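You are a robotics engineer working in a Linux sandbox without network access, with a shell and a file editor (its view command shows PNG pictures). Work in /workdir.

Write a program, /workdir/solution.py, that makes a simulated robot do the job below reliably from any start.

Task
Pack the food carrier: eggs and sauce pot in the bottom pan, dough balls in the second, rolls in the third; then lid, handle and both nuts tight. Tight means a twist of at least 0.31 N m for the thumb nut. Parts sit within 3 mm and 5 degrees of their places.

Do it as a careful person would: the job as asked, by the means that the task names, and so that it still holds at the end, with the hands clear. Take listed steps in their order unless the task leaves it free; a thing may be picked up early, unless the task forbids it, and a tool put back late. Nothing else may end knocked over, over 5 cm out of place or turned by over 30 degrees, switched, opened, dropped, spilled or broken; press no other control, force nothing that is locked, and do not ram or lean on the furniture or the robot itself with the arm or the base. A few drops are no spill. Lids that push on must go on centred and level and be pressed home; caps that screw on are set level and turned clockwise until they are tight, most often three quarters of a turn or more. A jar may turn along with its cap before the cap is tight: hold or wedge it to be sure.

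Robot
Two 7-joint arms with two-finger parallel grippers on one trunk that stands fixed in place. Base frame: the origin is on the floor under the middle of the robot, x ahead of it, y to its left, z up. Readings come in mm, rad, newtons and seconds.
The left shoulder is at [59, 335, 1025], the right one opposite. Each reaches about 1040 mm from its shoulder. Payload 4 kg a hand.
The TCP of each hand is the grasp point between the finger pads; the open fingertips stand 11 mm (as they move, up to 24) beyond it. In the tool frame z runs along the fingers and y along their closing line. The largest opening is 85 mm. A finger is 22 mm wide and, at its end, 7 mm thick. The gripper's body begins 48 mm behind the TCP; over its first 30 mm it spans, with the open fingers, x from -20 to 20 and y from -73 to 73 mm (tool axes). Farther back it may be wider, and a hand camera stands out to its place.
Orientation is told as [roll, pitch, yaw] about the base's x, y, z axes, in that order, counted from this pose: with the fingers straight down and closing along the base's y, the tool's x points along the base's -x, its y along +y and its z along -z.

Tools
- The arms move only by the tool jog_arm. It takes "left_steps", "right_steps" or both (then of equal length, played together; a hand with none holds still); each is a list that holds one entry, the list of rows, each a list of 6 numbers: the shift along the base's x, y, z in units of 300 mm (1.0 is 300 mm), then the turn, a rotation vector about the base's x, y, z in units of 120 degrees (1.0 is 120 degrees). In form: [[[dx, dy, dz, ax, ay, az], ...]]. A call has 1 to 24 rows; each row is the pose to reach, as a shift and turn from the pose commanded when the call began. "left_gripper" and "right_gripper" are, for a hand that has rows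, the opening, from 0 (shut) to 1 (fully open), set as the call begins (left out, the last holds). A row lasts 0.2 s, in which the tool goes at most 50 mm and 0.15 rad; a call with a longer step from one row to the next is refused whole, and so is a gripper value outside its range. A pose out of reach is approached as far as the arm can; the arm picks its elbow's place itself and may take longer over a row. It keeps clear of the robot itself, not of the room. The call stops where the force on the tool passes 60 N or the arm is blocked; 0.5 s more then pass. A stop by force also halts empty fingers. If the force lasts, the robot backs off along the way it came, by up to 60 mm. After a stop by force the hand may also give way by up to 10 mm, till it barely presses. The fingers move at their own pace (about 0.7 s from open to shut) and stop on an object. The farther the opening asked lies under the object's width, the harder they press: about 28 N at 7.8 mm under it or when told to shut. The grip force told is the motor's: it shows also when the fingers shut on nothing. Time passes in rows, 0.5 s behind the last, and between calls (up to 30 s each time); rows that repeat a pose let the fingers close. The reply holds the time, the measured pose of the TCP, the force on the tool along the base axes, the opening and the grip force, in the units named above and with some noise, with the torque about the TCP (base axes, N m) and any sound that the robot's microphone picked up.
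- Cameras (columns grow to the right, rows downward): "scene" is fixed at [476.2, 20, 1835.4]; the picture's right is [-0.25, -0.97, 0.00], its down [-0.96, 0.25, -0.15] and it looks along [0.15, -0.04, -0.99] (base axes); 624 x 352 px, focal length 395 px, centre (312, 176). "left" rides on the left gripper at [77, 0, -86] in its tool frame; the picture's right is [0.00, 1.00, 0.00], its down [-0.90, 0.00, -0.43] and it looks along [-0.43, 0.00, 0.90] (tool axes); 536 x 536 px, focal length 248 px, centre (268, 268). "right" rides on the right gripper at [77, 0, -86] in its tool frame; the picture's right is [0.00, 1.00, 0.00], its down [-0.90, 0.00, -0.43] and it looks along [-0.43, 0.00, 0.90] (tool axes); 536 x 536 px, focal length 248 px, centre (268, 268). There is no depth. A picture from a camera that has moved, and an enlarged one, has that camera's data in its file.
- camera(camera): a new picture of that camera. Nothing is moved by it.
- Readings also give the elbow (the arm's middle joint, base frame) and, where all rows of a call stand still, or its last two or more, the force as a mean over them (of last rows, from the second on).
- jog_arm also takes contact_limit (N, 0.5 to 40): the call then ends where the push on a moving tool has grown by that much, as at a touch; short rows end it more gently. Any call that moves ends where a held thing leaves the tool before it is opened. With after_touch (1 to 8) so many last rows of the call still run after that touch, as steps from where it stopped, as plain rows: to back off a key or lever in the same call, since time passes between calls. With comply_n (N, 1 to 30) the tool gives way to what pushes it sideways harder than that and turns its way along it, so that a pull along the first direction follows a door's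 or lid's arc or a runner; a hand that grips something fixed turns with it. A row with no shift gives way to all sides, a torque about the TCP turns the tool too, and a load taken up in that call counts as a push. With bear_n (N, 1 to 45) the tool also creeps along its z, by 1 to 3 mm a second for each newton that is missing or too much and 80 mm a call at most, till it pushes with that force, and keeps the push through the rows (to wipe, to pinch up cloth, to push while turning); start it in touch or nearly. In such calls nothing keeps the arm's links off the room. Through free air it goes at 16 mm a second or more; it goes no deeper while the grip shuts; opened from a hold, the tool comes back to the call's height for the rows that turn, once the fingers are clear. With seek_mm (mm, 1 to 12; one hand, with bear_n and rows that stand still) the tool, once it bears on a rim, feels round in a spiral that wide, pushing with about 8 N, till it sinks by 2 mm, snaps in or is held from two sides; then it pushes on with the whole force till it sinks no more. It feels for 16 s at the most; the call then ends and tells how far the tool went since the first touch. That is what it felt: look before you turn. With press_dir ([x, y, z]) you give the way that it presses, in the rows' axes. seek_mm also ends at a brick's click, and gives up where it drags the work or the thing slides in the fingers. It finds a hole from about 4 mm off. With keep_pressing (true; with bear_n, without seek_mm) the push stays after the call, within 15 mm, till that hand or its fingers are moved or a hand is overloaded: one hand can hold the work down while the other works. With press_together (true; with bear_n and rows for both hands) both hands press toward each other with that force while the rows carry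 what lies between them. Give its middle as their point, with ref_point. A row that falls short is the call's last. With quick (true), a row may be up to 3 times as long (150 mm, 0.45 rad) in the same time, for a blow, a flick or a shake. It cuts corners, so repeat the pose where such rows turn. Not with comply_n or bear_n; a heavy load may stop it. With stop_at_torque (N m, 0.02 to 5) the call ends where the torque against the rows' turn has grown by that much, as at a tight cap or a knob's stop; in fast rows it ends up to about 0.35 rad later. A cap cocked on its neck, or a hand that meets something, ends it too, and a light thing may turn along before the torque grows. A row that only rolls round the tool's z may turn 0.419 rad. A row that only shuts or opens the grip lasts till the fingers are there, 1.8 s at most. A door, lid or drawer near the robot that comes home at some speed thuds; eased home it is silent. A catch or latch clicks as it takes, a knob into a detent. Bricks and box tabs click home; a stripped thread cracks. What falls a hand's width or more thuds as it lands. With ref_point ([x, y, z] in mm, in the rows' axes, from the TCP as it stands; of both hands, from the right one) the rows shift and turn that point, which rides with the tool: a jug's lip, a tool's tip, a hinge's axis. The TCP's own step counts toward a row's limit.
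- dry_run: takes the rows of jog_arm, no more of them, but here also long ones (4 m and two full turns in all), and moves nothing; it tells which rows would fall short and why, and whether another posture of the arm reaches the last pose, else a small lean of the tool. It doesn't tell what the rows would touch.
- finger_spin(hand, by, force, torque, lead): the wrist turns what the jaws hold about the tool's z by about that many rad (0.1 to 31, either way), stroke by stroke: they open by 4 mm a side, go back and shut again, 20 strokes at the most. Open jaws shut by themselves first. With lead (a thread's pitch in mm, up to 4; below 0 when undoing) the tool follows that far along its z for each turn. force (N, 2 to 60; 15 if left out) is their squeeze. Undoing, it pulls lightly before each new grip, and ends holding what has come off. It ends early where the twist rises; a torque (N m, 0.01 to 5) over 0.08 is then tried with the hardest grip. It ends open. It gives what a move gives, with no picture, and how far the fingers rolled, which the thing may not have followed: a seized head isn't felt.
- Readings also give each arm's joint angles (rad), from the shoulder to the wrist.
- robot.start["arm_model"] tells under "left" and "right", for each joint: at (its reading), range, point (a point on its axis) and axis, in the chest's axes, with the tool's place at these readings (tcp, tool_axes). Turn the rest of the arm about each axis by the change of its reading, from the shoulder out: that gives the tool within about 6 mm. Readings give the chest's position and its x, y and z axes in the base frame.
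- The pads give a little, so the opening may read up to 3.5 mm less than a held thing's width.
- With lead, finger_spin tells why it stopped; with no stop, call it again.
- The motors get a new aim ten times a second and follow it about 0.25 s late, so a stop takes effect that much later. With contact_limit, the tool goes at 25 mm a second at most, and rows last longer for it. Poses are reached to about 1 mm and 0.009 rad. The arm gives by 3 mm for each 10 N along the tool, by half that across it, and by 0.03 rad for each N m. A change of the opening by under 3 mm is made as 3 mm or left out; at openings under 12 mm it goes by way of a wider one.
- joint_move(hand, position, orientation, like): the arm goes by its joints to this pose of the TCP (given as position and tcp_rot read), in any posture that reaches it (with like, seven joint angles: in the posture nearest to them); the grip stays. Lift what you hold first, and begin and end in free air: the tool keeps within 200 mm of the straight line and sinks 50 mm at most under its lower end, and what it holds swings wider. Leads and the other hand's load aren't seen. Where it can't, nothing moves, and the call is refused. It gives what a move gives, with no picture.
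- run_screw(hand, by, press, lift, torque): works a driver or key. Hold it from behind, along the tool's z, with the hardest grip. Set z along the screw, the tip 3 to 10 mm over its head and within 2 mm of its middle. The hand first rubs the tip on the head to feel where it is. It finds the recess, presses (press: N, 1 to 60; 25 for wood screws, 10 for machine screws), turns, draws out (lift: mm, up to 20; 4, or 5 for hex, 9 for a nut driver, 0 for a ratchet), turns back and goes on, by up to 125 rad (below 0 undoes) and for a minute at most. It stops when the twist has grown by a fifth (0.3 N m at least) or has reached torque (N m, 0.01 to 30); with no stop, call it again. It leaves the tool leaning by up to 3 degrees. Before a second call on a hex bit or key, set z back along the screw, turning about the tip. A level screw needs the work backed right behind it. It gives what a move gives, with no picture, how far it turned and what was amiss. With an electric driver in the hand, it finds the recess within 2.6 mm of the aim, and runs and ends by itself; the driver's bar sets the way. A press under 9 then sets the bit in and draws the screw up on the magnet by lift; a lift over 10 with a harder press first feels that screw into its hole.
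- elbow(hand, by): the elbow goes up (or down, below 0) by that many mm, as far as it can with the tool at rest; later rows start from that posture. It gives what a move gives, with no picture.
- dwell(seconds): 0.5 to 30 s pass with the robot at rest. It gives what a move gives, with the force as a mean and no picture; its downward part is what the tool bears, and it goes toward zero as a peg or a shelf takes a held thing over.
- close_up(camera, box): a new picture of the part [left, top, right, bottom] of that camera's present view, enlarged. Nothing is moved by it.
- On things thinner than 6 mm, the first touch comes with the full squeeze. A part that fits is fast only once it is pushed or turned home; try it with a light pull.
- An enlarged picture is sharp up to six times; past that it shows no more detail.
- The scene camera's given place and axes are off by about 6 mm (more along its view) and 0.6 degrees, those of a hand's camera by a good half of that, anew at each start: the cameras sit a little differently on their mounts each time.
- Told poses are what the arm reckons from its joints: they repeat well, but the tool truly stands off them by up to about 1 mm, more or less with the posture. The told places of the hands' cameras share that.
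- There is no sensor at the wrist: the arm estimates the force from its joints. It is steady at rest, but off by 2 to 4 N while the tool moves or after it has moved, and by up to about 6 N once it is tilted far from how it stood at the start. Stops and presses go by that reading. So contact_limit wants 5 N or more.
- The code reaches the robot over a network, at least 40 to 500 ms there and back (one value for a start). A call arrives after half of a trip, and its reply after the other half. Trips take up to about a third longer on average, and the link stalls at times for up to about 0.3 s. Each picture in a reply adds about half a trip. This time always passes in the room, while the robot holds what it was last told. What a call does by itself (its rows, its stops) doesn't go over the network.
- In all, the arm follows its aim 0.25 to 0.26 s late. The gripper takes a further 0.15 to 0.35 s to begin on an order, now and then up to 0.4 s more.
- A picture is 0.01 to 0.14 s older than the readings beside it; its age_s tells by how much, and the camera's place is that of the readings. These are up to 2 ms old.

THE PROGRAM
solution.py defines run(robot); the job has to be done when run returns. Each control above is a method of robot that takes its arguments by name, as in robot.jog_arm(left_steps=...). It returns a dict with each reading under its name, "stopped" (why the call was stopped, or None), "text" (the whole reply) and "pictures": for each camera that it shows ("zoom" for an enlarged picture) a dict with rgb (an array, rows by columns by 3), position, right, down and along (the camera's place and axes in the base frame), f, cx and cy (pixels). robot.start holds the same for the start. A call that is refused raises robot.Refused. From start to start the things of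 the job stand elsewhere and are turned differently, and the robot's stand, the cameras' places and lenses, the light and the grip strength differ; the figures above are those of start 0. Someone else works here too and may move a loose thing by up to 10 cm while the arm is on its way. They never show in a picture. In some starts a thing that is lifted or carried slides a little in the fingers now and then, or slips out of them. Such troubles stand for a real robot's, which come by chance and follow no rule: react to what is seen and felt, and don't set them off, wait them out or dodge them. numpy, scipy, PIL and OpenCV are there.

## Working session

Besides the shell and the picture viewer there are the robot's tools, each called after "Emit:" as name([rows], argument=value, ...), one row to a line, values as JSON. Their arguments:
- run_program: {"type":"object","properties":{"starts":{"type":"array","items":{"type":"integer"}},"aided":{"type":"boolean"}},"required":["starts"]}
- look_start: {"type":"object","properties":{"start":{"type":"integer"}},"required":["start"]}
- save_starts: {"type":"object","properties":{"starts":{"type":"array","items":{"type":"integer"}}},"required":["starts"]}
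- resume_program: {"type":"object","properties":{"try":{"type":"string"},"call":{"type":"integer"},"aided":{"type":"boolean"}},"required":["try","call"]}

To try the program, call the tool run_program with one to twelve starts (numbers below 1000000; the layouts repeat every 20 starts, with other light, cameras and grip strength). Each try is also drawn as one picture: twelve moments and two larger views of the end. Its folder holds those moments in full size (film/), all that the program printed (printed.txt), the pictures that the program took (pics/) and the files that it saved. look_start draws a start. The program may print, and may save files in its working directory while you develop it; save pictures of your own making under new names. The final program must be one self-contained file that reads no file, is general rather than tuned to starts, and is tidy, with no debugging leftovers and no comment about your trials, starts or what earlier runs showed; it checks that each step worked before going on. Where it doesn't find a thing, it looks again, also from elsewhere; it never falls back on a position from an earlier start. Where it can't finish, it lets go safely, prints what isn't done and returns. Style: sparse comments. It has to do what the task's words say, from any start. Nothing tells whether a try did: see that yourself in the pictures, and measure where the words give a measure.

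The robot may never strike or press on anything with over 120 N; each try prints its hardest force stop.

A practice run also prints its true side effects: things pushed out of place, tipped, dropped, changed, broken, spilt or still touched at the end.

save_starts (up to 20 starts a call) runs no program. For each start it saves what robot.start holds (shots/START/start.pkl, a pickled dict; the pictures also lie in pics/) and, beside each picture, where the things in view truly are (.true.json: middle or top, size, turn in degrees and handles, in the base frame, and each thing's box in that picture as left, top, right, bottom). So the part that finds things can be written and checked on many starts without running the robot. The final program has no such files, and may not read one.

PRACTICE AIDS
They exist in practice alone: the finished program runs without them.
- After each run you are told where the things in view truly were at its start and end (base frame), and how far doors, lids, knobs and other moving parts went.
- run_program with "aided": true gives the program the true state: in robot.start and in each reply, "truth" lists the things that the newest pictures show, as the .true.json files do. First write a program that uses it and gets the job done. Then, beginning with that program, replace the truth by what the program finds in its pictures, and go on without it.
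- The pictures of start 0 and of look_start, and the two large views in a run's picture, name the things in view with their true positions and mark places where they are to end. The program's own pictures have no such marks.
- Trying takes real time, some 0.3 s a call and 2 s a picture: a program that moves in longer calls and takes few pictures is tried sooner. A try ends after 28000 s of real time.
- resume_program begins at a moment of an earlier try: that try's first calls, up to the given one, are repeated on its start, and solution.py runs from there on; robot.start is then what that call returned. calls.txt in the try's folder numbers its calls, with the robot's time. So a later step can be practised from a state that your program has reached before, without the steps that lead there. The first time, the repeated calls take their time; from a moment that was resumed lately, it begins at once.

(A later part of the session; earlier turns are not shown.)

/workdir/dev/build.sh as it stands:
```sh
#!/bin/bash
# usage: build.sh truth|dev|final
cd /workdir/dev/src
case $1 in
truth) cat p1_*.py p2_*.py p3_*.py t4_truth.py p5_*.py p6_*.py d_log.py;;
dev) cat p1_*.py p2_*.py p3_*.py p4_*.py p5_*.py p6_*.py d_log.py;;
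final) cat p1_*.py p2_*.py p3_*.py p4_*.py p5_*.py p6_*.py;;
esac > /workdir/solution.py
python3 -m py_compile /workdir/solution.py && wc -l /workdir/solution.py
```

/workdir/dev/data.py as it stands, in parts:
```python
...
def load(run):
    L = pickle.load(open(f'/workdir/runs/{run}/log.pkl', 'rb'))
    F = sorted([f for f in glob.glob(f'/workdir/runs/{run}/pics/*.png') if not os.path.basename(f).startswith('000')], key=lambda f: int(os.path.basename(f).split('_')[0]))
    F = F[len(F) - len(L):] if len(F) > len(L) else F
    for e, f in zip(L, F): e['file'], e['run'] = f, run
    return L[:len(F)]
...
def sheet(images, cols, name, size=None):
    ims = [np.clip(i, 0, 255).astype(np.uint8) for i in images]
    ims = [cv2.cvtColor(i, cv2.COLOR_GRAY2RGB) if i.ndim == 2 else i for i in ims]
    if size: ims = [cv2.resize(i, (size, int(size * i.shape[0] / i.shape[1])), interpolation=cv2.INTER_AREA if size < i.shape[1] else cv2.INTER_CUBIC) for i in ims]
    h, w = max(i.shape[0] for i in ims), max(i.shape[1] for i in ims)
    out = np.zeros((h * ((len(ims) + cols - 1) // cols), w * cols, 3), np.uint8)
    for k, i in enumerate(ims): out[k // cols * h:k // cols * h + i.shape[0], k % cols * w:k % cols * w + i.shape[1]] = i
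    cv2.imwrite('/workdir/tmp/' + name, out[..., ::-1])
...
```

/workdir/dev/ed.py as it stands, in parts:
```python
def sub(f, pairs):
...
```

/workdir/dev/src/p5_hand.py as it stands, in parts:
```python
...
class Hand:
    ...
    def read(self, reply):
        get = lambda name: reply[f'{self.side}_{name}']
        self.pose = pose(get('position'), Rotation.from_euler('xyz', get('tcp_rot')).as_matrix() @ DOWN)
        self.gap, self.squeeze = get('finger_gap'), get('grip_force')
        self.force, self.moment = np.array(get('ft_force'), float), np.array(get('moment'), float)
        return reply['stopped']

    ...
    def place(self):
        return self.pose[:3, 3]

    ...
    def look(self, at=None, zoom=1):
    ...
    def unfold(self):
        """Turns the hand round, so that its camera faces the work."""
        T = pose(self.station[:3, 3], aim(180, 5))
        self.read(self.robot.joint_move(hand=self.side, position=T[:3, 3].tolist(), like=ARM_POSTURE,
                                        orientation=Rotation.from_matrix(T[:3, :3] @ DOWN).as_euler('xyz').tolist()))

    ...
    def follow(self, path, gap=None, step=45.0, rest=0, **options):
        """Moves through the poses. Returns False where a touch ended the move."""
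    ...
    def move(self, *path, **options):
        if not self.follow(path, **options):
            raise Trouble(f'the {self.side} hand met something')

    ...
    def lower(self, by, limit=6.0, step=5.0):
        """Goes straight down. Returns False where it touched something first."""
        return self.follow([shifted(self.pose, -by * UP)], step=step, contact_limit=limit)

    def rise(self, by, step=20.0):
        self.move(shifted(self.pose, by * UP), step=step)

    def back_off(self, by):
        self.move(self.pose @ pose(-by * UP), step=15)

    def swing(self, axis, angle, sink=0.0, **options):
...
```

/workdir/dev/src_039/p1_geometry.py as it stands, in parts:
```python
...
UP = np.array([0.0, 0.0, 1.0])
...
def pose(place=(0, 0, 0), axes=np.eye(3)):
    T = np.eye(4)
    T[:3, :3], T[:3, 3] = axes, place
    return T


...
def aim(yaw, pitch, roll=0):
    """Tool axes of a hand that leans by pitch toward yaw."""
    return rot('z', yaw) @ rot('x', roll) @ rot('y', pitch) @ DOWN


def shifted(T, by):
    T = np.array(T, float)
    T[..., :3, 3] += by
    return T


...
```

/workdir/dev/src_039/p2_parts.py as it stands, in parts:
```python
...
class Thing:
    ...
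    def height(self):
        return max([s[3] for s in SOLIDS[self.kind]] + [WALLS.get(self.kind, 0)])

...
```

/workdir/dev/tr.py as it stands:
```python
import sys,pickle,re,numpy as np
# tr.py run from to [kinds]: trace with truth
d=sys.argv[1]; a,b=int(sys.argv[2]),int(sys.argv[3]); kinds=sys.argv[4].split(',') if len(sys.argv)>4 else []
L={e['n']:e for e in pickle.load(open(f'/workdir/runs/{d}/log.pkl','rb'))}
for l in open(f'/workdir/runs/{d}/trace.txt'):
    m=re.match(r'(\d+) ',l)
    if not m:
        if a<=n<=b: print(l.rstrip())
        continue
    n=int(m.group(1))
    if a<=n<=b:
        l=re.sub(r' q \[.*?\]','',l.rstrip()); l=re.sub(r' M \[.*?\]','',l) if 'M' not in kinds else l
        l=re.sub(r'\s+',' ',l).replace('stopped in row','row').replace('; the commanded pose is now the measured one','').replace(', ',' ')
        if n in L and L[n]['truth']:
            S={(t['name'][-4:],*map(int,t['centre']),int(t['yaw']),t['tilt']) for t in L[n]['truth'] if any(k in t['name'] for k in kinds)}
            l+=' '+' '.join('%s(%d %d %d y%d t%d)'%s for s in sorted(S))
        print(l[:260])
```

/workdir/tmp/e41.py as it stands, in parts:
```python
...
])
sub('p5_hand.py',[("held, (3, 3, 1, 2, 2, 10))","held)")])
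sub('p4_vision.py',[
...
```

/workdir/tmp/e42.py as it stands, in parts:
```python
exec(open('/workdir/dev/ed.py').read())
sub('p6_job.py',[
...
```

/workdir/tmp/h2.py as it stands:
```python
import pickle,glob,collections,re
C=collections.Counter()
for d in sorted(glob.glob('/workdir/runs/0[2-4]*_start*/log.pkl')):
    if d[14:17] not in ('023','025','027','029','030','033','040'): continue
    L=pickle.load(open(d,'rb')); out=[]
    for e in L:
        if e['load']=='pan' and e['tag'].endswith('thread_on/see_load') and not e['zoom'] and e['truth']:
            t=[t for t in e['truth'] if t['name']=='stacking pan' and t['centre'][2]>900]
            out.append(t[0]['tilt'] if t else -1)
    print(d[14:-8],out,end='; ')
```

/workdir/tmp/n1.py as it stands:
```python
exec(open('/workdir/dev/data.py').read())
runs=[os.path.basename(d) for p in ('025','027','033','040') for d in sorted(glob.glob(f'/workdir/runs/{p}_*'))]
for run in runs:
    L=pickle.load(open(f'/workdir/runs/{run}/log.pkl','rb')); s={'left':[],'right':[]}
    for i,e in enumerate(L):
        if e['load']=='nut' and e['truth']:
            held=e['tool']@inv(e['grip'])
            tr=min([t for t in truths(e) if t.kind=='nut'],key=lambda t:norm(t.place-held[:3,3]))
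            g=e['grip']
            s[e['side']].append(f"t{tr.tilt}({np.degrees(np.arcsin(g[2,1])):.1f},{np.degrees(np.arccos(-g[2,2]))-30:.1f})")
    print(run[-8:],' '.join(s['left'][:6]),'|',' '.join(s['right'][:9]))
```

```bash
cd /workdir; python3 dev/tr.py 041_start213 42 78 "egg,pot" | sed 's/pack\///' | cut -c1-215; echo;  python3 dev/tr.py 041_start221 36 68 "egg,pot" | sed 's/pack\///' | cut -c1-215
```

```text
42 84.2 jog r look_into_pan/view_from_above/travel 13 p [733.3 10.6 857.5] [ -0.3 25.3 -153.4] F [-0.8 0.6 -0.9] gap 47.3 0.0
43 None camera right look_into_pan/look  egg(594 -198 748 y-88 t8)  egg(787 66 759 y-112 t22)  pot(756 25 759 y-63 t0)
44 None close_up right look_into_pan/look  egg(594 -198 748 y-88 t8)  egg(787 66 759 y-112 t22)  pot(756 25 759 y-63 t0)
45 88.1 jog r pick/travel 11 p [593.9 -203.2 833.5] [ 0.2 29.9 -90.9] F [1.6 1.0 -1.4] gap 62.5 0.0
46 None camera right pick/look  egg(594 -198 748 y-88 t8)  egg(787 66 759 y-112 t22)  pot(756 25 759 y-63 t0)
47 89.7 jog r pick/travel 4 p [594.3 -202.1 798.8] [ -0.2 30.1 -89.2] F [3.2 1.8 -1.0] gap 62.5 0.2
48 None camera right pick/look  egg(594 -198 748 y-88 t8)  egg(787 66 759 y-112 t22)  pot(756 25 759 y-63 t0)
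49 90.7 jog r pick 1 p [594.4 -201.9 799.1] [ 0.3 29.8 -87.9] F [2.2 1.7 -1.3] gap 62.5 0.0
50 93.0 jog r pick/lower 8 p [594.5 -201.7 763.6] [ 0.3 29.8 -88. ] F [0.2 1.4 -2.0] gap 62.5 0.1
51 94.8 jog r pick/take/set_gap 1 p [594.5 -201.8 763.5] [ 0.3 29.8 -88. ] F [0.2 1.7 -2.0] gap 41.6 12.8
52 96.0 jog r pick/rise 3 p [594.2 -201.6 793.3] [ 0.3 29.8 -88. ] F [1.5 0.4 -2.9] gap 41.6 12.8
53 101.6 jog r travel 23 p [808.2 20.5 844.0] [ 0. 30.2 167.1] F [0.1 0.2 -2.7] gap 41.6 12.3
54 None camera right look  egg(787 66 759 y-112 t22)  egg(812 20 829 y166 t8)  pot(756 25 759 y-63 t0)
55 102.9 jog r travel 2 p [806.9 19.3 843.0] [ 0. 30.2 167.1] F [-0.4 1.1 -4.9] gap 41.6 12.2
56 105.0 jog r lower 13 p [807.3 19.3 816.1] [ 0. 30.2 167.1] F [0.8 0.5 -2.2] gap 41.6 12.3 STOP row 7 (right hand): the force on the tool changed by as much as was asked; the
57 106.2 jog r rise 3 p [807.0 19.1 843.6] [ 0. 30.2 167.1] F [0.9 0.2 -2.6] gap 41.6 12.2
TROUBLE the egg did not go into the pan
58 107.0 jog l free_hands/set_gap 1 p [539.7 268.3 1010.5] [ -0.2 25.8 -180. ] F [-2.9 0.2 -0.7] gap 85.1 0.0
59 107.8 jog r free_hands/set_gap 1 p [807.1 19.2 843.5] [ 0. 30.2 167.1] F [0.8 0.6 -2.7] gap 41.6 12.6
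60 113.4 jog r free_hands/put_down/travel 23 p [594.3 -202.1 803.7] [ -0.2 30. -88.5] F [0.9 -0.8 -0.9] gap 41.6 12.0
61 116.1 jog r free_hands/put_down/lower 9 p [594.1 -201.1 763.7] [ 0.2 29.7 -88.3] F [2.5 -1.5 -1.4] gap 41.6 12.4 STOP row 9 (right hand): the force on the tool changed by as much as was asked; the
62 117.6 jog r free_hands/put_down/let_go/set_gap 1 p [594.1 -201.1 763.7] [ 0.2 29.7 -88.3] F [2.3 -1.0 -1.6] gap 47.3 0.1
63 118.8 jog r free_hands/put_down/rise 3 p [594.2 -202.1 824.1] [ 0.3 29.7 -88.3] F [0.6 1.7 -1.4] gap 47.5 0.0
64 119.8 jog l survey/travel 2 p [539.9 268.5 1010.6] [ 0.2 25.5 -179.8] F [-2.9 0.2 -1.5] gap 85.1 0.1
65 123.8 jog r survey/travel 15 p [539.8 -266.6 1010.2] [ -0.4 25.6 -179.9] F [-0.9 0.2 -2.3] gap 85.1 0.0
66 None camera left survey/look  egg(595 -198 748 y-89 t9)  egg(787 66 759 y-112 t22)  pot(756 25 759 y-63 t0)
67 None camera right survey/look  egg(595 -198 748 y-89 t9)  egg(787 66 759 y-112 t22)  pot(756 25 759 y-63 t0)
68 128.4 jog r pick/travel 15 p [594.3 -203.4 832.5] [ 0.1 29.8 -90.9] F [2.1 1.5 -0.7] gap 62.5 0.0
69 None camera right pick/look  egg(595 -198 748 y-89 t9)  egg(787 66 759 y-112 t22)  pot(756 25 759 y-63 t0)
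70 130.0 jog r pick/travel 4 p [595.1 -201.2 799.3] [ 0.3 29.7 -89.9] F [1.3 1.4 -0.7] gap 62.5 0.1
71 None camera right pick/look  egg(595 -198 748 y-89 t9)  egg(787 66 759 y-112 t22)  pot(756 25 759 y-63 t0)
72 130.9 jog r pick 1 p [594.2 -200.4 799.8] [ 0.3 29.7 -88.9] F [0.8 1.4 -0.3] gap 62.5 0.2
73 133.1 jog r pick/lower 8 p [593.7 -201.0 763.1] [ 0.2 29.8 -88.9] F [1.9 1.2 -1.0] gap 62.5 0.1
74 135.2 jog r pick/take/set_gap 1 p [593.7 -201.2 763.6] [ 0.2 29.8 -88.9] F [1.9 1.0 -1.2] gap 41.6 12.4
75 136.4 jog r pick/rise 3 p [594.4 -201.6 793.4] [ 0.3 29.7 -89. ] F [0.1 0.5 -2.6] gap 41.6 13.1
76 141.8 jog r travel 22 p [807.1 19.7 842.8] [ -0.2 30.2 167. ] F [-0.2 1.0 -0.8] gap 41.6 12.3
77 None camera right look  egg(787 66 759 y-112 t22)  egg(811 19 828 y168 t9)  pot(756 25 759 y-63 t0)
78 143.0 jog r travel 2 p [807.6 18.9 843.2] [ 0.4 29.9 167.3] F [-0.1 1.9 -3.7] gap 41.6 12.7

36 None camera right pick/look  egg(594 -198 748 y-88 t8)  egg(594 -113 748 y-88 t8)  pot(756 25 759 y-63 t0)
37 77.9 jog r pick/travel 4 p [594.2 -116.2 799.2] [ 0. 29.9 -90.2] F [0.0 -1.1 -0.1] gap 61.9 0.2
38 None camera right pick/look  egg(594 -198 748 y-88 t8)  egg(594 -113 748 y-88 t8)  pot(756 25 759 y-63 t0)
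39 79.3 jog r pick 1 p [594.2 -117.1 799.2] [ 0. 29.9 -89.1] F [1.3 0.1 -1.0] gap 62.3 0.0
40 81.5 jog r pick/lower 7 p [593.3 -116.5 763.8] [ 0. 29.9 -89.2] F [1.1 1.2 1.4] gap 61.9 0.2
41 83.4 jog r pick/take/set_gap 1 p [593.9 -116.9 764.5] [ 0. 29.9 -89.1] F [1.1 1.5 0.8] gap 41.6 19.0
42 84.8 jog r pick/rise 3 p [593.5 -117.1 794.6] [ 0. 29.9 -89.2] F [1.5 0.9 -1.2] gap 41.6 19.6
43 89.5 jog r travel 18 p [783.8 68.4 842.9] [ 0.2 30. -112.5] F [0.6 -0.1 -0.2] gap 41.6 18.7
44 None camera right look  egg(594 -198 748 y-88 t8)  egg(786 72 828 y-112 t8)  pot(756 25 759 y-63 t0)
45 92.0 jog r travel 2 p [784.9 67.7 844.8] [ 0.2 30. -112.5] F [0.0 0.5 -2.5] gap 41.6 19.3
46 93.8 jog r lower 13 p [784.9 68.1 831.1] [ 0.2 30. -112.5] F [1.8 0.2 0.3] gap 41.6 19.8 STOP row 5 (right hand): the force on the tool changed by as much as was asked; the
47 95.7 jog r rise 2 p [784.8 67.7 842.7] [ 0.2 30. -112.5] F [0.9 0.4 0.7] gap 41.6 19.4
TROUBLE the egg did not go into the pan
48 96.7 jog l free_hands/set_gap 1 p [539.9 268.8 1009.8] [ 0.5 25.7 -179.9] F [0.5 0.5 1.2] gap 85.1 0.0
49 97.7 jog r free_hands/set_gap 1 p [784.8 67.7 842.7] [ 0.2 30. -112.5] F [0.9 0.4 0.8] gap 41.6 19.2
50 101.8 jog r free_hands/put_down/travel 16 p [594.1 -116.9 804.9] [ -0.4 29.8 -89.5] F [0.9 1.8 0.5] gap 41.6 19.4
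51 104.7 jog r free_hands/put_down/lower 9 p [594.1 -116.7 764.4] [ -0.2 30.3 -89.4] F [1.6 1.8 2.0] gap 41.6 18.8 STOP row 9 (right hand): the force on the tool changed by as much as was asked; the
52 106.3 jog r free_hands/put_down/let_go/set_gap 1 p [594.1 -116.7 764.4] [ -0.2 30.2 -89.4] F [1.3 1.7 1.5] gap 47.1 0.0
53 107.8 jog r free_hands/put_down/rise 3 p [593.8 -116.7 824.3] [ -0.2 30.2 -89.4] F [1.8 1.4 -0.2] gap 47.1 0.2
54 109.1 jog l survey/travel 2 p [540.1 268.5 1009.9] [ -0.1 25.3 179.8] F [1.4 0.7 1.6] gap 85.1 0.0
55 113.5 jog r survey/travel 15 p [540.5 -268.1 1010.5] [ -0.3 25.4 -179.8] F [1.4 0.4 -0.6] gap 85.1 0.0
56 None camera left survey/look  egg(594 -198 748 y-88 t8)  egg(594 -113 748 y-88 t8)  pot(756 25 759 y-63 t0)
57 None camera right survey/look  egg(594 -198 748 y-88 t8)  egg(594 -113 748 y-88 t8)  pot(756 25 759 y-63 t0)
58 118.7 jog r pick/travel 14 p [594.5 -117.5 834.0] [ -0.2 30.2 -92.4] F [0.9 -0.6 1.9] gap 61.9 0.0
59 None camera right pick/look  egg(594 -198 748 y-88 t8)  egg(594 -113 748 y-88 t8)  pot(756 25 759 y-63 t0)
60 120.9 jog r pick/travel 4 p [594.5 -116.6 799.0] [ -0.3 30.6 -89.3] F [-0.7 0.4 -0.5] gap 61.9 0.1
61 None camera right pick/look  egg(594 -198 748 y-88 t8)  egg(594 -113 748 y-88 t8)  pot(756 25 759 y-63 t0)
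62 122.3 jog r pick 1 p [594.4 -116.5 799.2] [ -0.4 30. -88.8] F [-0.1 -0.2 -0.5] gap 61.9 0.0
63 124.5 jog r pick/lower 7 p [595.2 -116.8 764.4] [ -0.4 30.1 -88.8] F [1.7 1.3 0.0] gap 61.9 0.0
64 126.7 jog r pick/take/set_gap 1 p [595.2 -116.8 764.7] [ -0.3 30. -88.8] F [1.7 1.3 0.2] gap 41.6 19.6
65 128.1 jog r pick/rise 3 p [594.4 -117.1 794.9] [ -0.3 30. -88.8] F [0.9 0.9 -0.4] gap 41.6 19.2
66 132.7 jog r travel 18 p [784.0 68.5 842.9] [ 0.1 29.9 -112.5] F [1.3 -1.0 0.5] gap 41.6 19.1
67 None camera right look  egg(594 -198 748 y-88 t8)  egg(786 72 827 y-113 t8)  pot(756 25 759 y-63 t0)
68 134.5 jog r travel 2 p [784.6 68.2 844.6] [ 0.2 30. -113. ] F [-0.1 -1.2 1.3] gap 41.6 19.2
```

```bash
cd /workdir; python3 dev/tr.py 041_start223 103 120 "ball" | sed 's/pack\///' | cut -c1-215; sed -i "s/('025','027','033','040')/sys.argv[1:]/" tmp/n1.py; python3 tmp/n1.py 041 | sed 's/t\([0-9]\)(-\?0.0,-\?0.0)/t\1/g'; sed -i "s/not in (.*): continue/not in sys.argv[1:]: continue/; s/import pickle,/import sys,pickle,/" tmp/h2.py; python3 tmp/h2.py 041; echo; grep -c "start_nut/lower.*STOP" runs/041*/trace.txt; grep -c "thread_on/lower.*STOP" runs/041*/trace.txt;  grep -c "holds/look" runs/041*/trace.txt runs/040*/trace.txt
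```

```text
103 163.2 jog r pick 1 p [677.5 -107.1 796.2] [ -0.1 17.9 -164.9] F [-1.3 0.2 0.0] gap 64.4 0.0
104 165.3 jog r pick/lower 7 p [677.7 -107.3 762.6] [ -0.1 17.9 -164.9] F [0.1 -0.5 -0.9] gap 64.4 0.2
105 166.4 jog r pick/take/pinch/set_gap 1 p [677.6 -107.2 763.2] [ -0.1 17.9 -164.9] F [-0.2 -0.7 -0.1] gap 40.4 3.7
106 167.6 jog r pick/take/pinch 3 p [677.6 -107.2 763.3] [ -0.1 17.9 -164.9] F [-0.5 -0.7 0.0] gap 40.0 1.9
107 168.8 jog r pick/take/pinch 3 p [677.6 -107.2 763.3] [ -0.1 17.9 -164.9] F [-0.1 -0.7 0.0] gap 40.0 1.5
108 169.9 jog r pick/rise 3 p [677.3 -107.4 793.1] [ -0.1 17.9 -164.9] F [0.1 -0.4 -0.7] gap 40.0 1.6
109 173.0 jog r travel 12 p [754.3 23.0 896.1] [ -0.1 18. -153.2] F [-0.8 -0.4 -0.1] gap 40.0 1.6
110 None camera right look ball(678 -257 745 y-84 t18) ball(678 -182 745 y-84 t18) ball(755 23 877 y-74 t18)
111 174.1 jog r travel 2 p [754.1 22.8 895.9] [ 0.3 18.4 -152.6] F [-0.2 -0.1 -0.2] gap 40.0 1.5
112 177.1 jog r lower 12 p [754.5 22.6 836.1] [ 0.3 18.4 -152.6] F [-0.6 -0.3 0.2] gap 39.2 0.0 STOP row 12 (right hand): the held thing left the tool; the commanded pose is now th
113 None camera right lower/holds/look ball(678 -257 745 y-84 t18) ball(678 -182 745 y-84 t18) ball(759 23 808 y-81 t33)
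TROUBLE the ball slipped out
114 178.0 jog l free_hands/set_gap 1 p [539.6 268.5 1009.5] [ 0.1 25.6 -179.9] F [-0.2 0.6 0.5] gap 24.0 0.0
115 178.8 jog r free_hands/set_gap 1 p [754.5 22.6 836.1] [ 0.3 18.4 -152.6] F [-0.7 -0.3 0.1] gap 39.2 0.0
116 None camera right free_hands/holds/look ball(678 -257 745 y-84 t18) ball(678 -182 745 y-84 t18) ball(759 23 808 y-81 t33)
117 180.4 jog l survey/travel 2 p [539.6 268.5 1009.5] [ 0.1 25.6 -179.9] F [-0.2 0.5 0.4] gap 84.8 0.1
118 184.0 jog r survey/travel 14 p [539.8 -268.4 1010.2] [ -0.2 25.4 -179.9] F [0.7 0.7 -0.1] gap 84.8 0.1
119 None camera left survey/look ball(678 -257 745 y-84 t18) ball(678 -182 745 y-84 t18) ball(759 23 808 y-81 t33)
120 None camera right survey/look ball(678 -257 745 y-84 t18) ball(678 -182 745 y-84 t18) ball(759 23 808 y-81 t33)
start213 t1 t0 t0 t0 | t1 t1
start214 t1 t1 | t0 t0
start219 t1 t1 | t1 t0 t0 t0
start220 t1 t0 | t1 t0
start221 t1 t1 | t0 t1
start222 t1 t1 | t1 t1
start223 t0 t0 | t1 t0
start224 t0 t0 | t1 t1
041_start213 [0, 0]; 041_start214 [0, 0]; 041_start219 [0, 1]; 041_start220 [0, 0]; 041_start221 [1, 0]; 041_start222 [0, 0]; 041_start223 [0, 0]; 041_start224 [0, 0]; 
runs/041_start213/trace.txt:1
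runs/041_start214/trace.txt:1
runs/041_start219/trace.txt:1
runs/041_start220/trace.txt:1
runs/041_start221/trace.txt:1
runs/041_start222/trace.txt:0
runs/041_start223/trace.txt:1
runs/041_start224/trace.txt:0
runs/041_start213/trace.txt:0
runs/041_start214/trace.txt:0
runs/041_start219/trace.txt:0
runs/041_start220/trace.txt:0
runs/041_start221/trace.txt:0
runs/041_start222/trace.txt:0
runs/041_start223/trace.txt:0
runs/041_start224/trace.txt:0
runs/041_start213/trace.txt:0
runs/041_start214/trace.txt:0
runs/041_start219/trace.txt:0
runs/041_start220/trace.txt:0
runs/041_start221/trace.txt:0
runs/041_start222/trace.txt:0
runs/041_start223/trace.txt:3
runs/041_start224/trace.txt:1
runs/040_start211/trace.txt:0
runs/040_start212/trace.txt:1
runs/040_start213/trace.txt:0
runs/040_start214/trace.txt:2
runs/040_start215/trace.txt:0
runs/040_start216/trace.txt:4
runs/040_start217/trace.txt:2
runs/040_start218/trace.txt:0
```

```bash
cd /workdir; for f in runs/0[2-4]*/trace.txt; do grep -B2 "TROUBLE the .* slipped" $f | grep -v "camera\|^--" | tail -n +1 | awk -v f=${f:5:12} '/TROUBLE/{print f, $3, prev} {prev=$1" "$5" "$8" "$9" "$10}' ; done | sort -k2,2 -s | cut -c1-150
```

```text
023_start1/t ball 135 pack/pick/rise [672.2, -257.0, 792.0]
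023_start6/t ball 125 pack/pick/rise [672.4, -182.0, 793.0]
023_start6/t ball 286 pack/pick/rise [692.5, -190.9, 793.1]
025_start48/ ball 180 pack/travel [752.1, 67.6, 894.4]
027_start70/ ball 158 pack/travel [665.9, 71.0, 893.5]
041_start223 ball 112 pack/lower [754.5, 22.6, 836.1]
023_start3/t handle 256 put_handle/thread_on/travel [743.5, 444.7, 923.3]
025_start70/ handle 274 put_handle/thread_on/travel [764.0, 233.5, 1054.6]
023_start2/t lid 231 put_lid/pick/rise [766.9, -178.4, 792.3]
041_start224 nut 311 start_nut/travel [693.1, 133.4, 884.6]
025_start48/ pan 74 stack_pan/pick/rise [771.6, 368.4, 819.7]
027_start70/ pan 78 stack_pan/pick/rise [773.4, 368.9, 818.6]
040_start211 pan 82 stack_pan/pick/rise [771.6, 367.5, 818.3]
041_start220 pan 75 stack_pan/thread_on/travel [768.2, 321.4, 875.0]
027_start203 roll 221 pack/travel [666.2, -135.3, 868.1]
040_start217 roll 247 pack/pick/rise [667.6, -345.7, 786.0]
```

```bash
cd /workdir; python3 - <<'EOF'
import cv2,glob,pickle,numpy as np
L=pickle.load(open('runs/041_start214/log.pkl','rb'))
exec(open('/workdir/dev/data.py').read())
L=load('041_start214')
sel=[e for e in L if not e['zoom'] and ('measure_carrier' in e['tag'] or 'survey' in e['tag'])][:4]
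ims=[cv2.resize(cv2.imread(e['file'])[:300,:,::-1],None,fx=1.7,fy=1.7,interpolation=cv2.INTER_CUBIC) for e in sel]
sheet(ims,2,'a.png')
EOF
ls runs/002_start12/pics runs/003_start0/pics | head -40
```

```text
runs/002_start12/pics:
000_left.json
000_left.png
000_right.json
000_right.png
000_scene.json
000_scene.png

runs/003_start0/pics:
000_left.json
000_left.png
000_right.json
000_right.png
000_scene.json
000_scene.png
003_left.json
003_left.png
006_left.json
006_left.png
007_zoom.json
007_zoom.png
009_left.json
009_left.png
013_left.json
013_left.png
015_left.json
015_left.png
019_left.json
019_left.png
022_right.json
022_right.png
024_right.json
024_right.png
```

View /workdir/tmp/a.png

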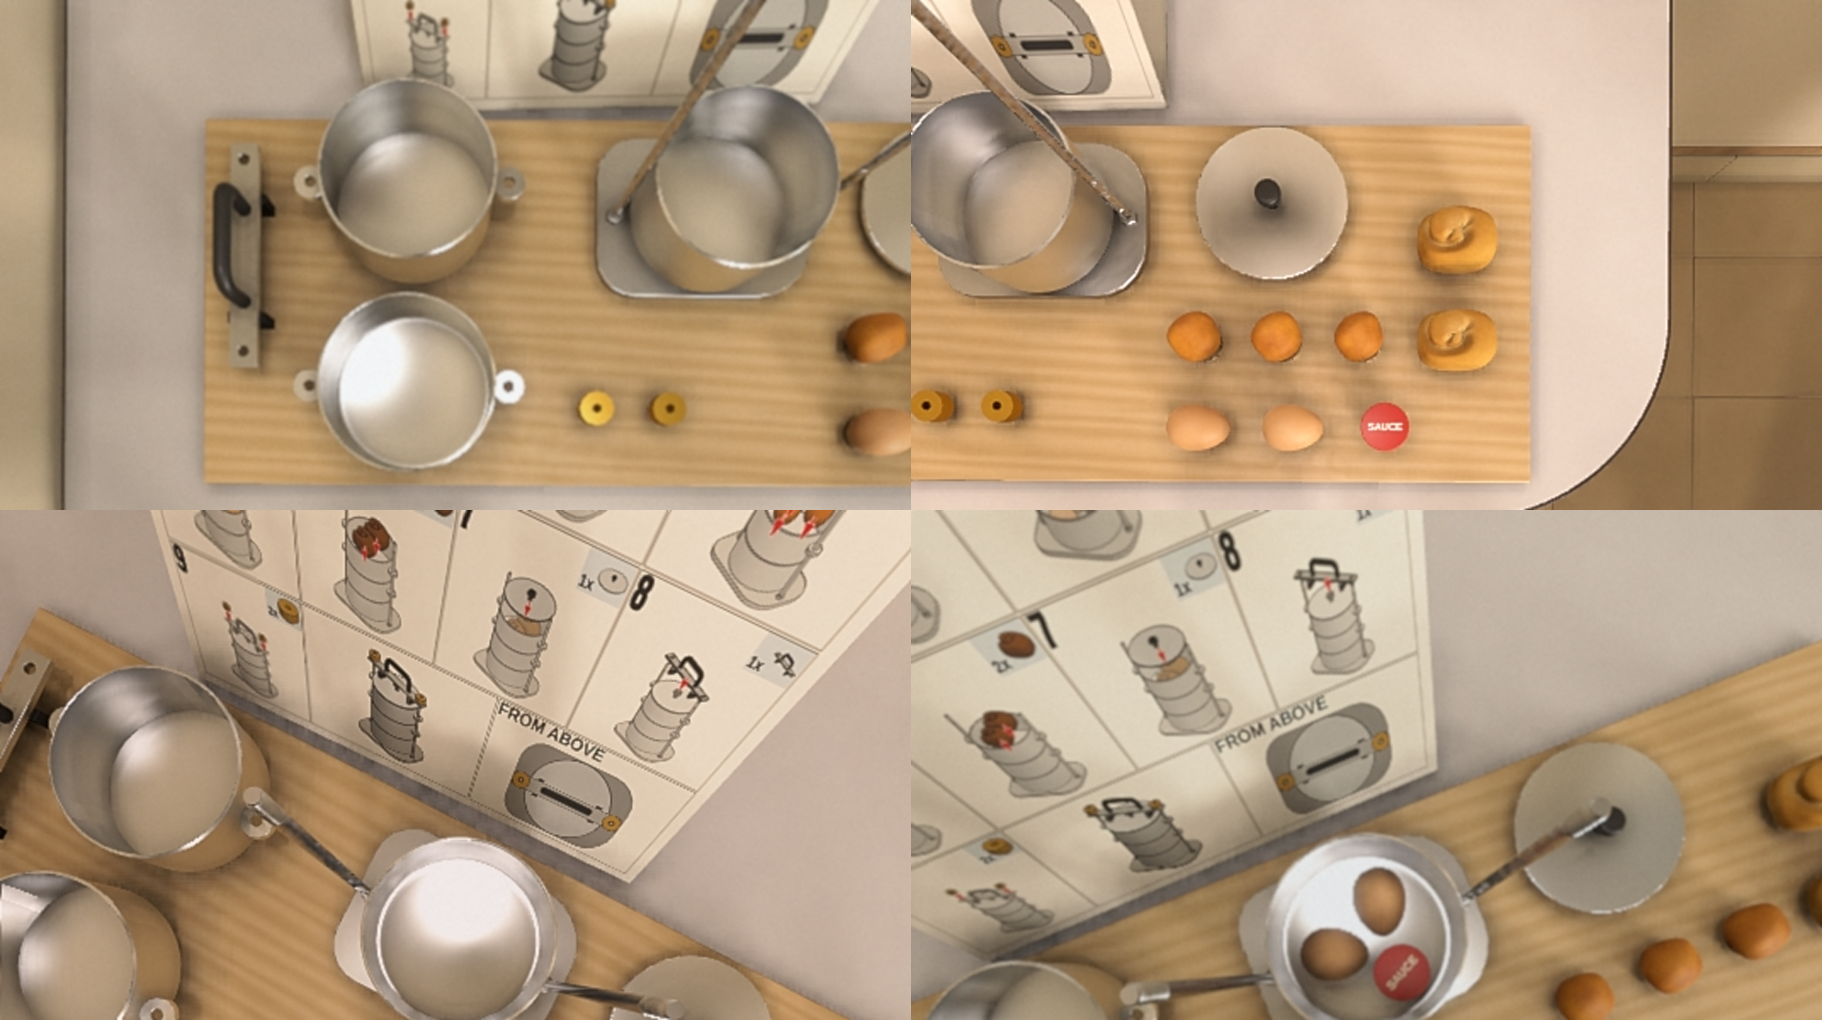

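```bash
cd /workdir; cat > solution.py <<'EOF'
import numpy as np
EOF
cat dev/src/p1_*.py dev/src/p2_*.py dev/src/p3_*.py dev/src/p4_*.py dev/src/p5_*.py > solution.py; cat >> solution.py <<'EOF'


def run(robot):
    hand = Hand(robot, 'right')
    hand.unfold()
    hand.move(pose((640, -60, 1060), aim(180, 55)), rest=2)
    hand.look()
    hand.look(np.array([960., 60, 980]), 2.2)
    hand.look(np.array([960., 130, 980]), 4)
EOF
python3 -m py_compile solution.py
```

```text
(no output)
```

Emit:
run_program(starts=[0], aided=true)

```text
start 0: the program ran to its end; ended at 15 s after 5 calls; force stops 0; side effects: none; picture: runs/042_start0/film.png
truly, at the start (base frame, mm): stacking pan middle [629.0, 305.0, 757.0], turned -90.0 degrees; stacking pan middle [799.0, 305.0, 757.0], turned -90.0 degrees; boiled egg middle [594.0, -113.0, 748.0], turned -88.0 degrees; boiled egg middle [594.0, -198.0, 748.0], turned -88.0 degrees; sauce pot middle [594.0, -280.0, 747.0], turned -90.0 degrees; dough ball middle [678.0, -107.0, 745.0], turned -84.0 degrees; dough ball middle [678.0, -182.0, 745.0], turned -84.0 degrees; dough ball middle [678.0, -257.0, 745.0], turned -84.0 degrees; knotted roll middle [674.0, -345.0, 748.0], turned -90.0 degrees; knotted roll middle [764.0, -345.0, 748.0], turned -90.0 degrees; carrier lid middle [804.0, -175.0, 742.0], turned -90.0 degrees; carrier handle middle [744.0, 450.0, 763.0], turned 0.0 degrees; thumb nut middle [614.0, 140.0, 736.0], turned -90.0 degrees; thumb nut middle [614.0, 75.0, 736.0], turned -90.0 degrees; carrier parts board middle [714.0, 40.0, 725.0], turned -90.0 degrees; bottom pan middle [789.0, 40.0, 839.0], turned -90.0 degrees
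truly, at the end (base frame, mm): stacking pan middle [629.0, 305.0, 757.0], turned -90.0 degrees; stacking pan middle [799.0, 305.0, 757.0], turned -90.0 degrees; boiled egg middle [594.0, -113.0, 748.0], turned -88.0 degrees; boiled egg middle [594.0, -198.0, 748.0], turned -88.0 degrees; sauce pot middle [594.0, -280.0, 747.0], turned -90.0 degrees; dough ball middle [678.0, -107.0, 745.0], turned -84.0 degrees; dough ball middle [678.0, -182.0, 745.0], turned -84.0 degrees; dough ball middle [678.0, -257.0, 745.0], turned -84.0 degrees; knotted roll middle [674.0, -345.0, 748.0], turned -90.0 degrees; knotted roll middle [764.0, -345.0, 748.0], turned -90.0 degrees; carrier lid middle [804.0, -175.0, 742.0], turned -90.0 degrees; carrier handle middle [744.0, 450.0, 763.0], turned 0.0 degrees; thumb nut middle [614.0, 140.0, 736.0], turned -90.0 degrees; thumb nut middle [614.0, 75.0, 736.0], turned -90.0 degrees; carrier parts board middle [714.0, 40.0, 725.0], turned -90.0 degrees; bottom pan middle [789.0, 40.0, 839.0], turned -90.0 degrees
```

```bash
cd /workdir; dev/build.sh dev; ls runs/042_start0/pics; python3 - <<'EOF'
import cv2,glob,numpy as np
F=sorted(glob.glob('/workdir/runs/042_start0/pics/00[3-9]*.png'))
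cv2.imwrite('/workdir/tmp/a.png',np.hstack([cv2.resize(cv2.imread(f),(900,900),interpolation=cv2.INTER_CUBIC) for f in F[1:]]))
EOF
```

```text
1717 /workdir/solution.py
000_left.json
000_left.png
000_right.json
000_right.png
000_scene.json
000_scene.png
004_right.json
004_right.png
005_zoom.json
005_zoom.png
006_zoom.json
006_zoom.png
```

View /workdir/tmp/a.png

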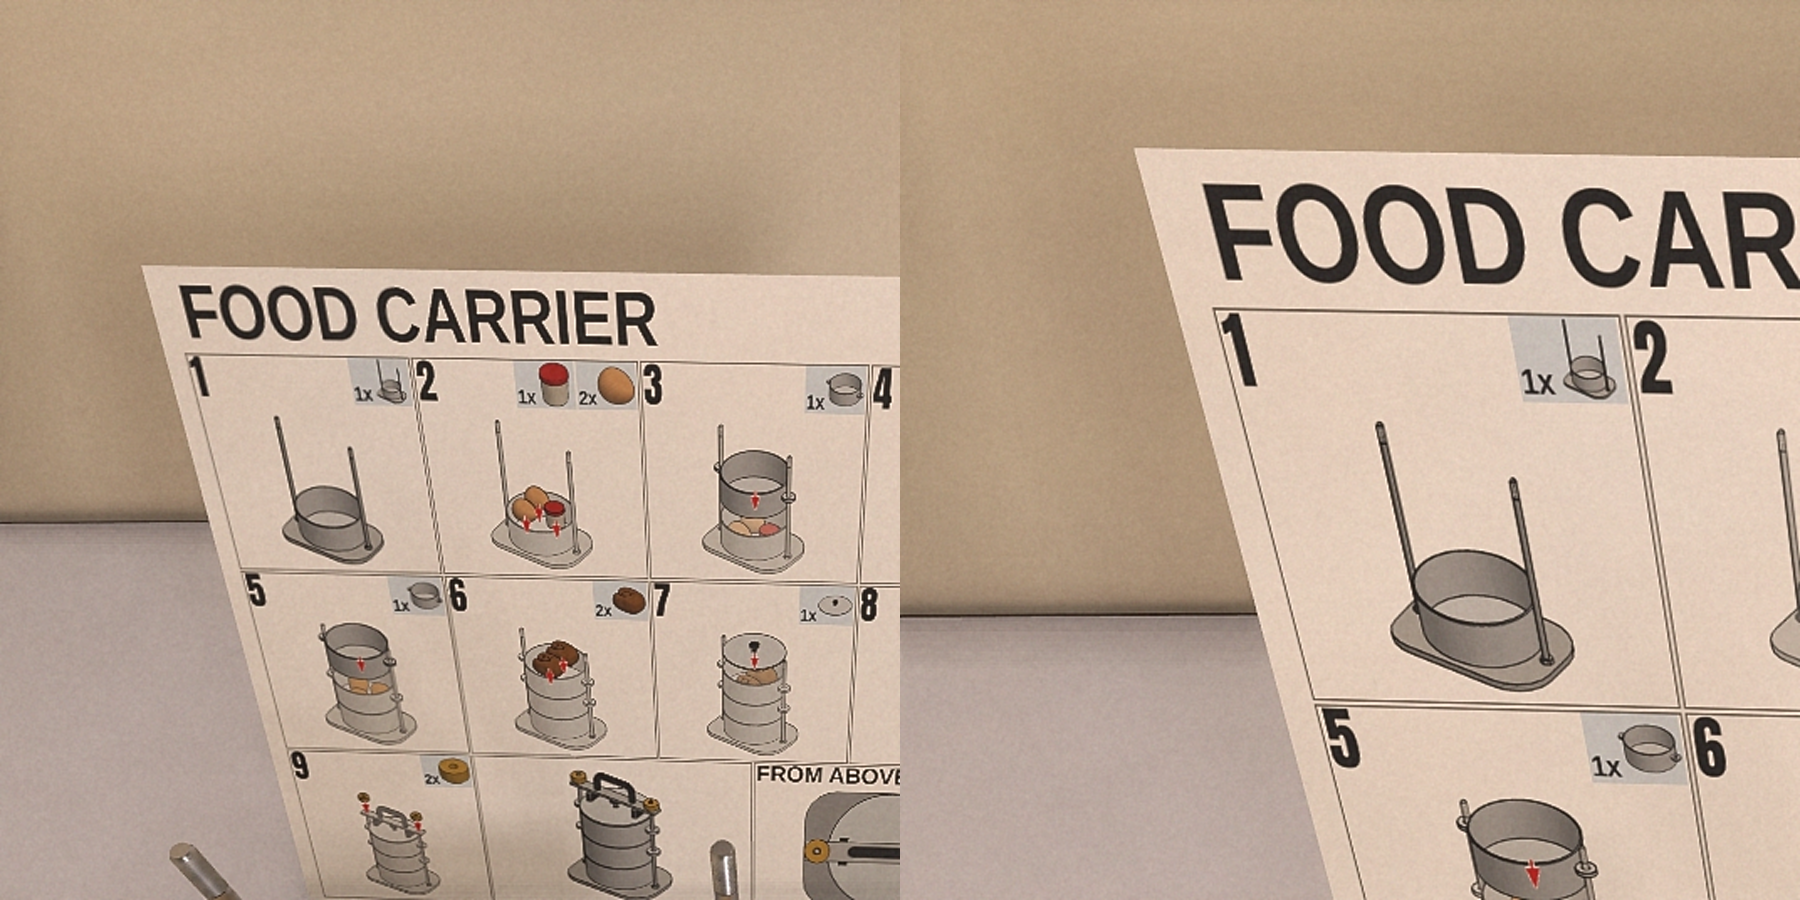

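```bash
cd /workdir; cat > tmp/e43.py <<'EOF'
exec(open('/workdir/dev/ed.py').read())
sub('p5_hand.py',[
('''        """Goes straight down. Returns False where it touched something first."""
        return self.follow([shifted(self.pose, -by * UP)], step=step, contact_limit=limit)
''','''        """Goes straight down. Returns False where it touched something first.
        The joints' friction can pass for a touch, so it has to come twice at one height."""
        goal, touch = shifted(self.pose, -by * UP), np.inf
        while not self.follow([goal], step=step, contact_limit=limit):
            if touch - self.place[2] < 3:
                return False
            touch = self.place[2]
        return True
''')])
EOF
python3 tmp/e43.py; cp -r dev/src dev/src_043; dev/build.sh final; python3 dev/lint.py; grep -n "open(\|pickle\|print(\|#" solution.py | cut -c1-150
```

```text
1633 /workdir/solution.py
undefined {}
unused ['__init__', '_', 'run']
attrs set()
long []
10:# ---------------------------------------------------------------- geometry
102:# ---------------------------------------------------------------- the parts
103:# A part's frame has its origin under its middle and x along its ears, bar or length.
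135:# Half length, half width and height.
139:# Rounded prisms: middle along x, half length of the spine, radius, top, rounding of the top.
200:# ---------------------------------------------------------------- the gripper
226:# ---------------------------------------------------------------- the hand cameras
232:# Edges of one half of the open gripper in the tool frame, dark on the right as the camera sees them.
312:        # Lightness, redness and yellowness.
367:# ---------------------------------------------------------------- outlines
368:# An outline is an array of short strokes, each a point and a point just ahead of it.
434:    # From near by, the rim's inner edge and the floor's edge stand out.
447:    # Where the sight lines cross the height of the tube.
485:# ---------------------------------------------------------------- fitting outlines to pictures
564:# ---------------------------------------------------------------- finding things
566:# Bounds of redness and of yellowness.
690:# ---------------------------------------------------------------- measuring the carrier and its parts
780:# ---------------------------------------------------------------- the hands
786:# Openings to reach round a thing, to hold it and to let it go.
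970:# ---------------------------------------------------------------- grips
975:# Turns that leave a thing the same to the fingers.
977:# The hand's heading to the food's length, width, height of the pinch, its place on the pads, drop.
980:# How far above its seat a part may seem to stand.
1018:# ---------------------------------------------------------------- the job
1026:    # ------------------------------------------------------------ what is where
1104:    # ------------------------------------------------------------ getting about
1173:    # ------------------------------------------------------------ picking up
1240:    # ------------------------------------------------------------ food
1361:    # ------------------------------------------------------------ pans, lid and handle
1469:    # ------------------------------------------------------------ nuts
1494:                # The thread takes the nut once its top is level with the rod's.
1570:    # ------------------------------------------------------------ the whole
1596:                print(f'{self.todo[0]}: {trouble}; trying again')
1632:            print(f'Stopped: {trouble}')
1633:    print('Not done: ' + ', '.join(job.todo) if job.todo else 'The carrier is packed.')
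```

```bash
cd /workdir; wc -l solution.py; python3 -c "import ast;ast.parse(open('solution.py').read())"; ls; grep -n "open(\|pickle\|truth" solution.py | head
```

```text
1633 solution.py
__pycache__
dev
pics
runs
shots
solution.py
start0
tmp
```

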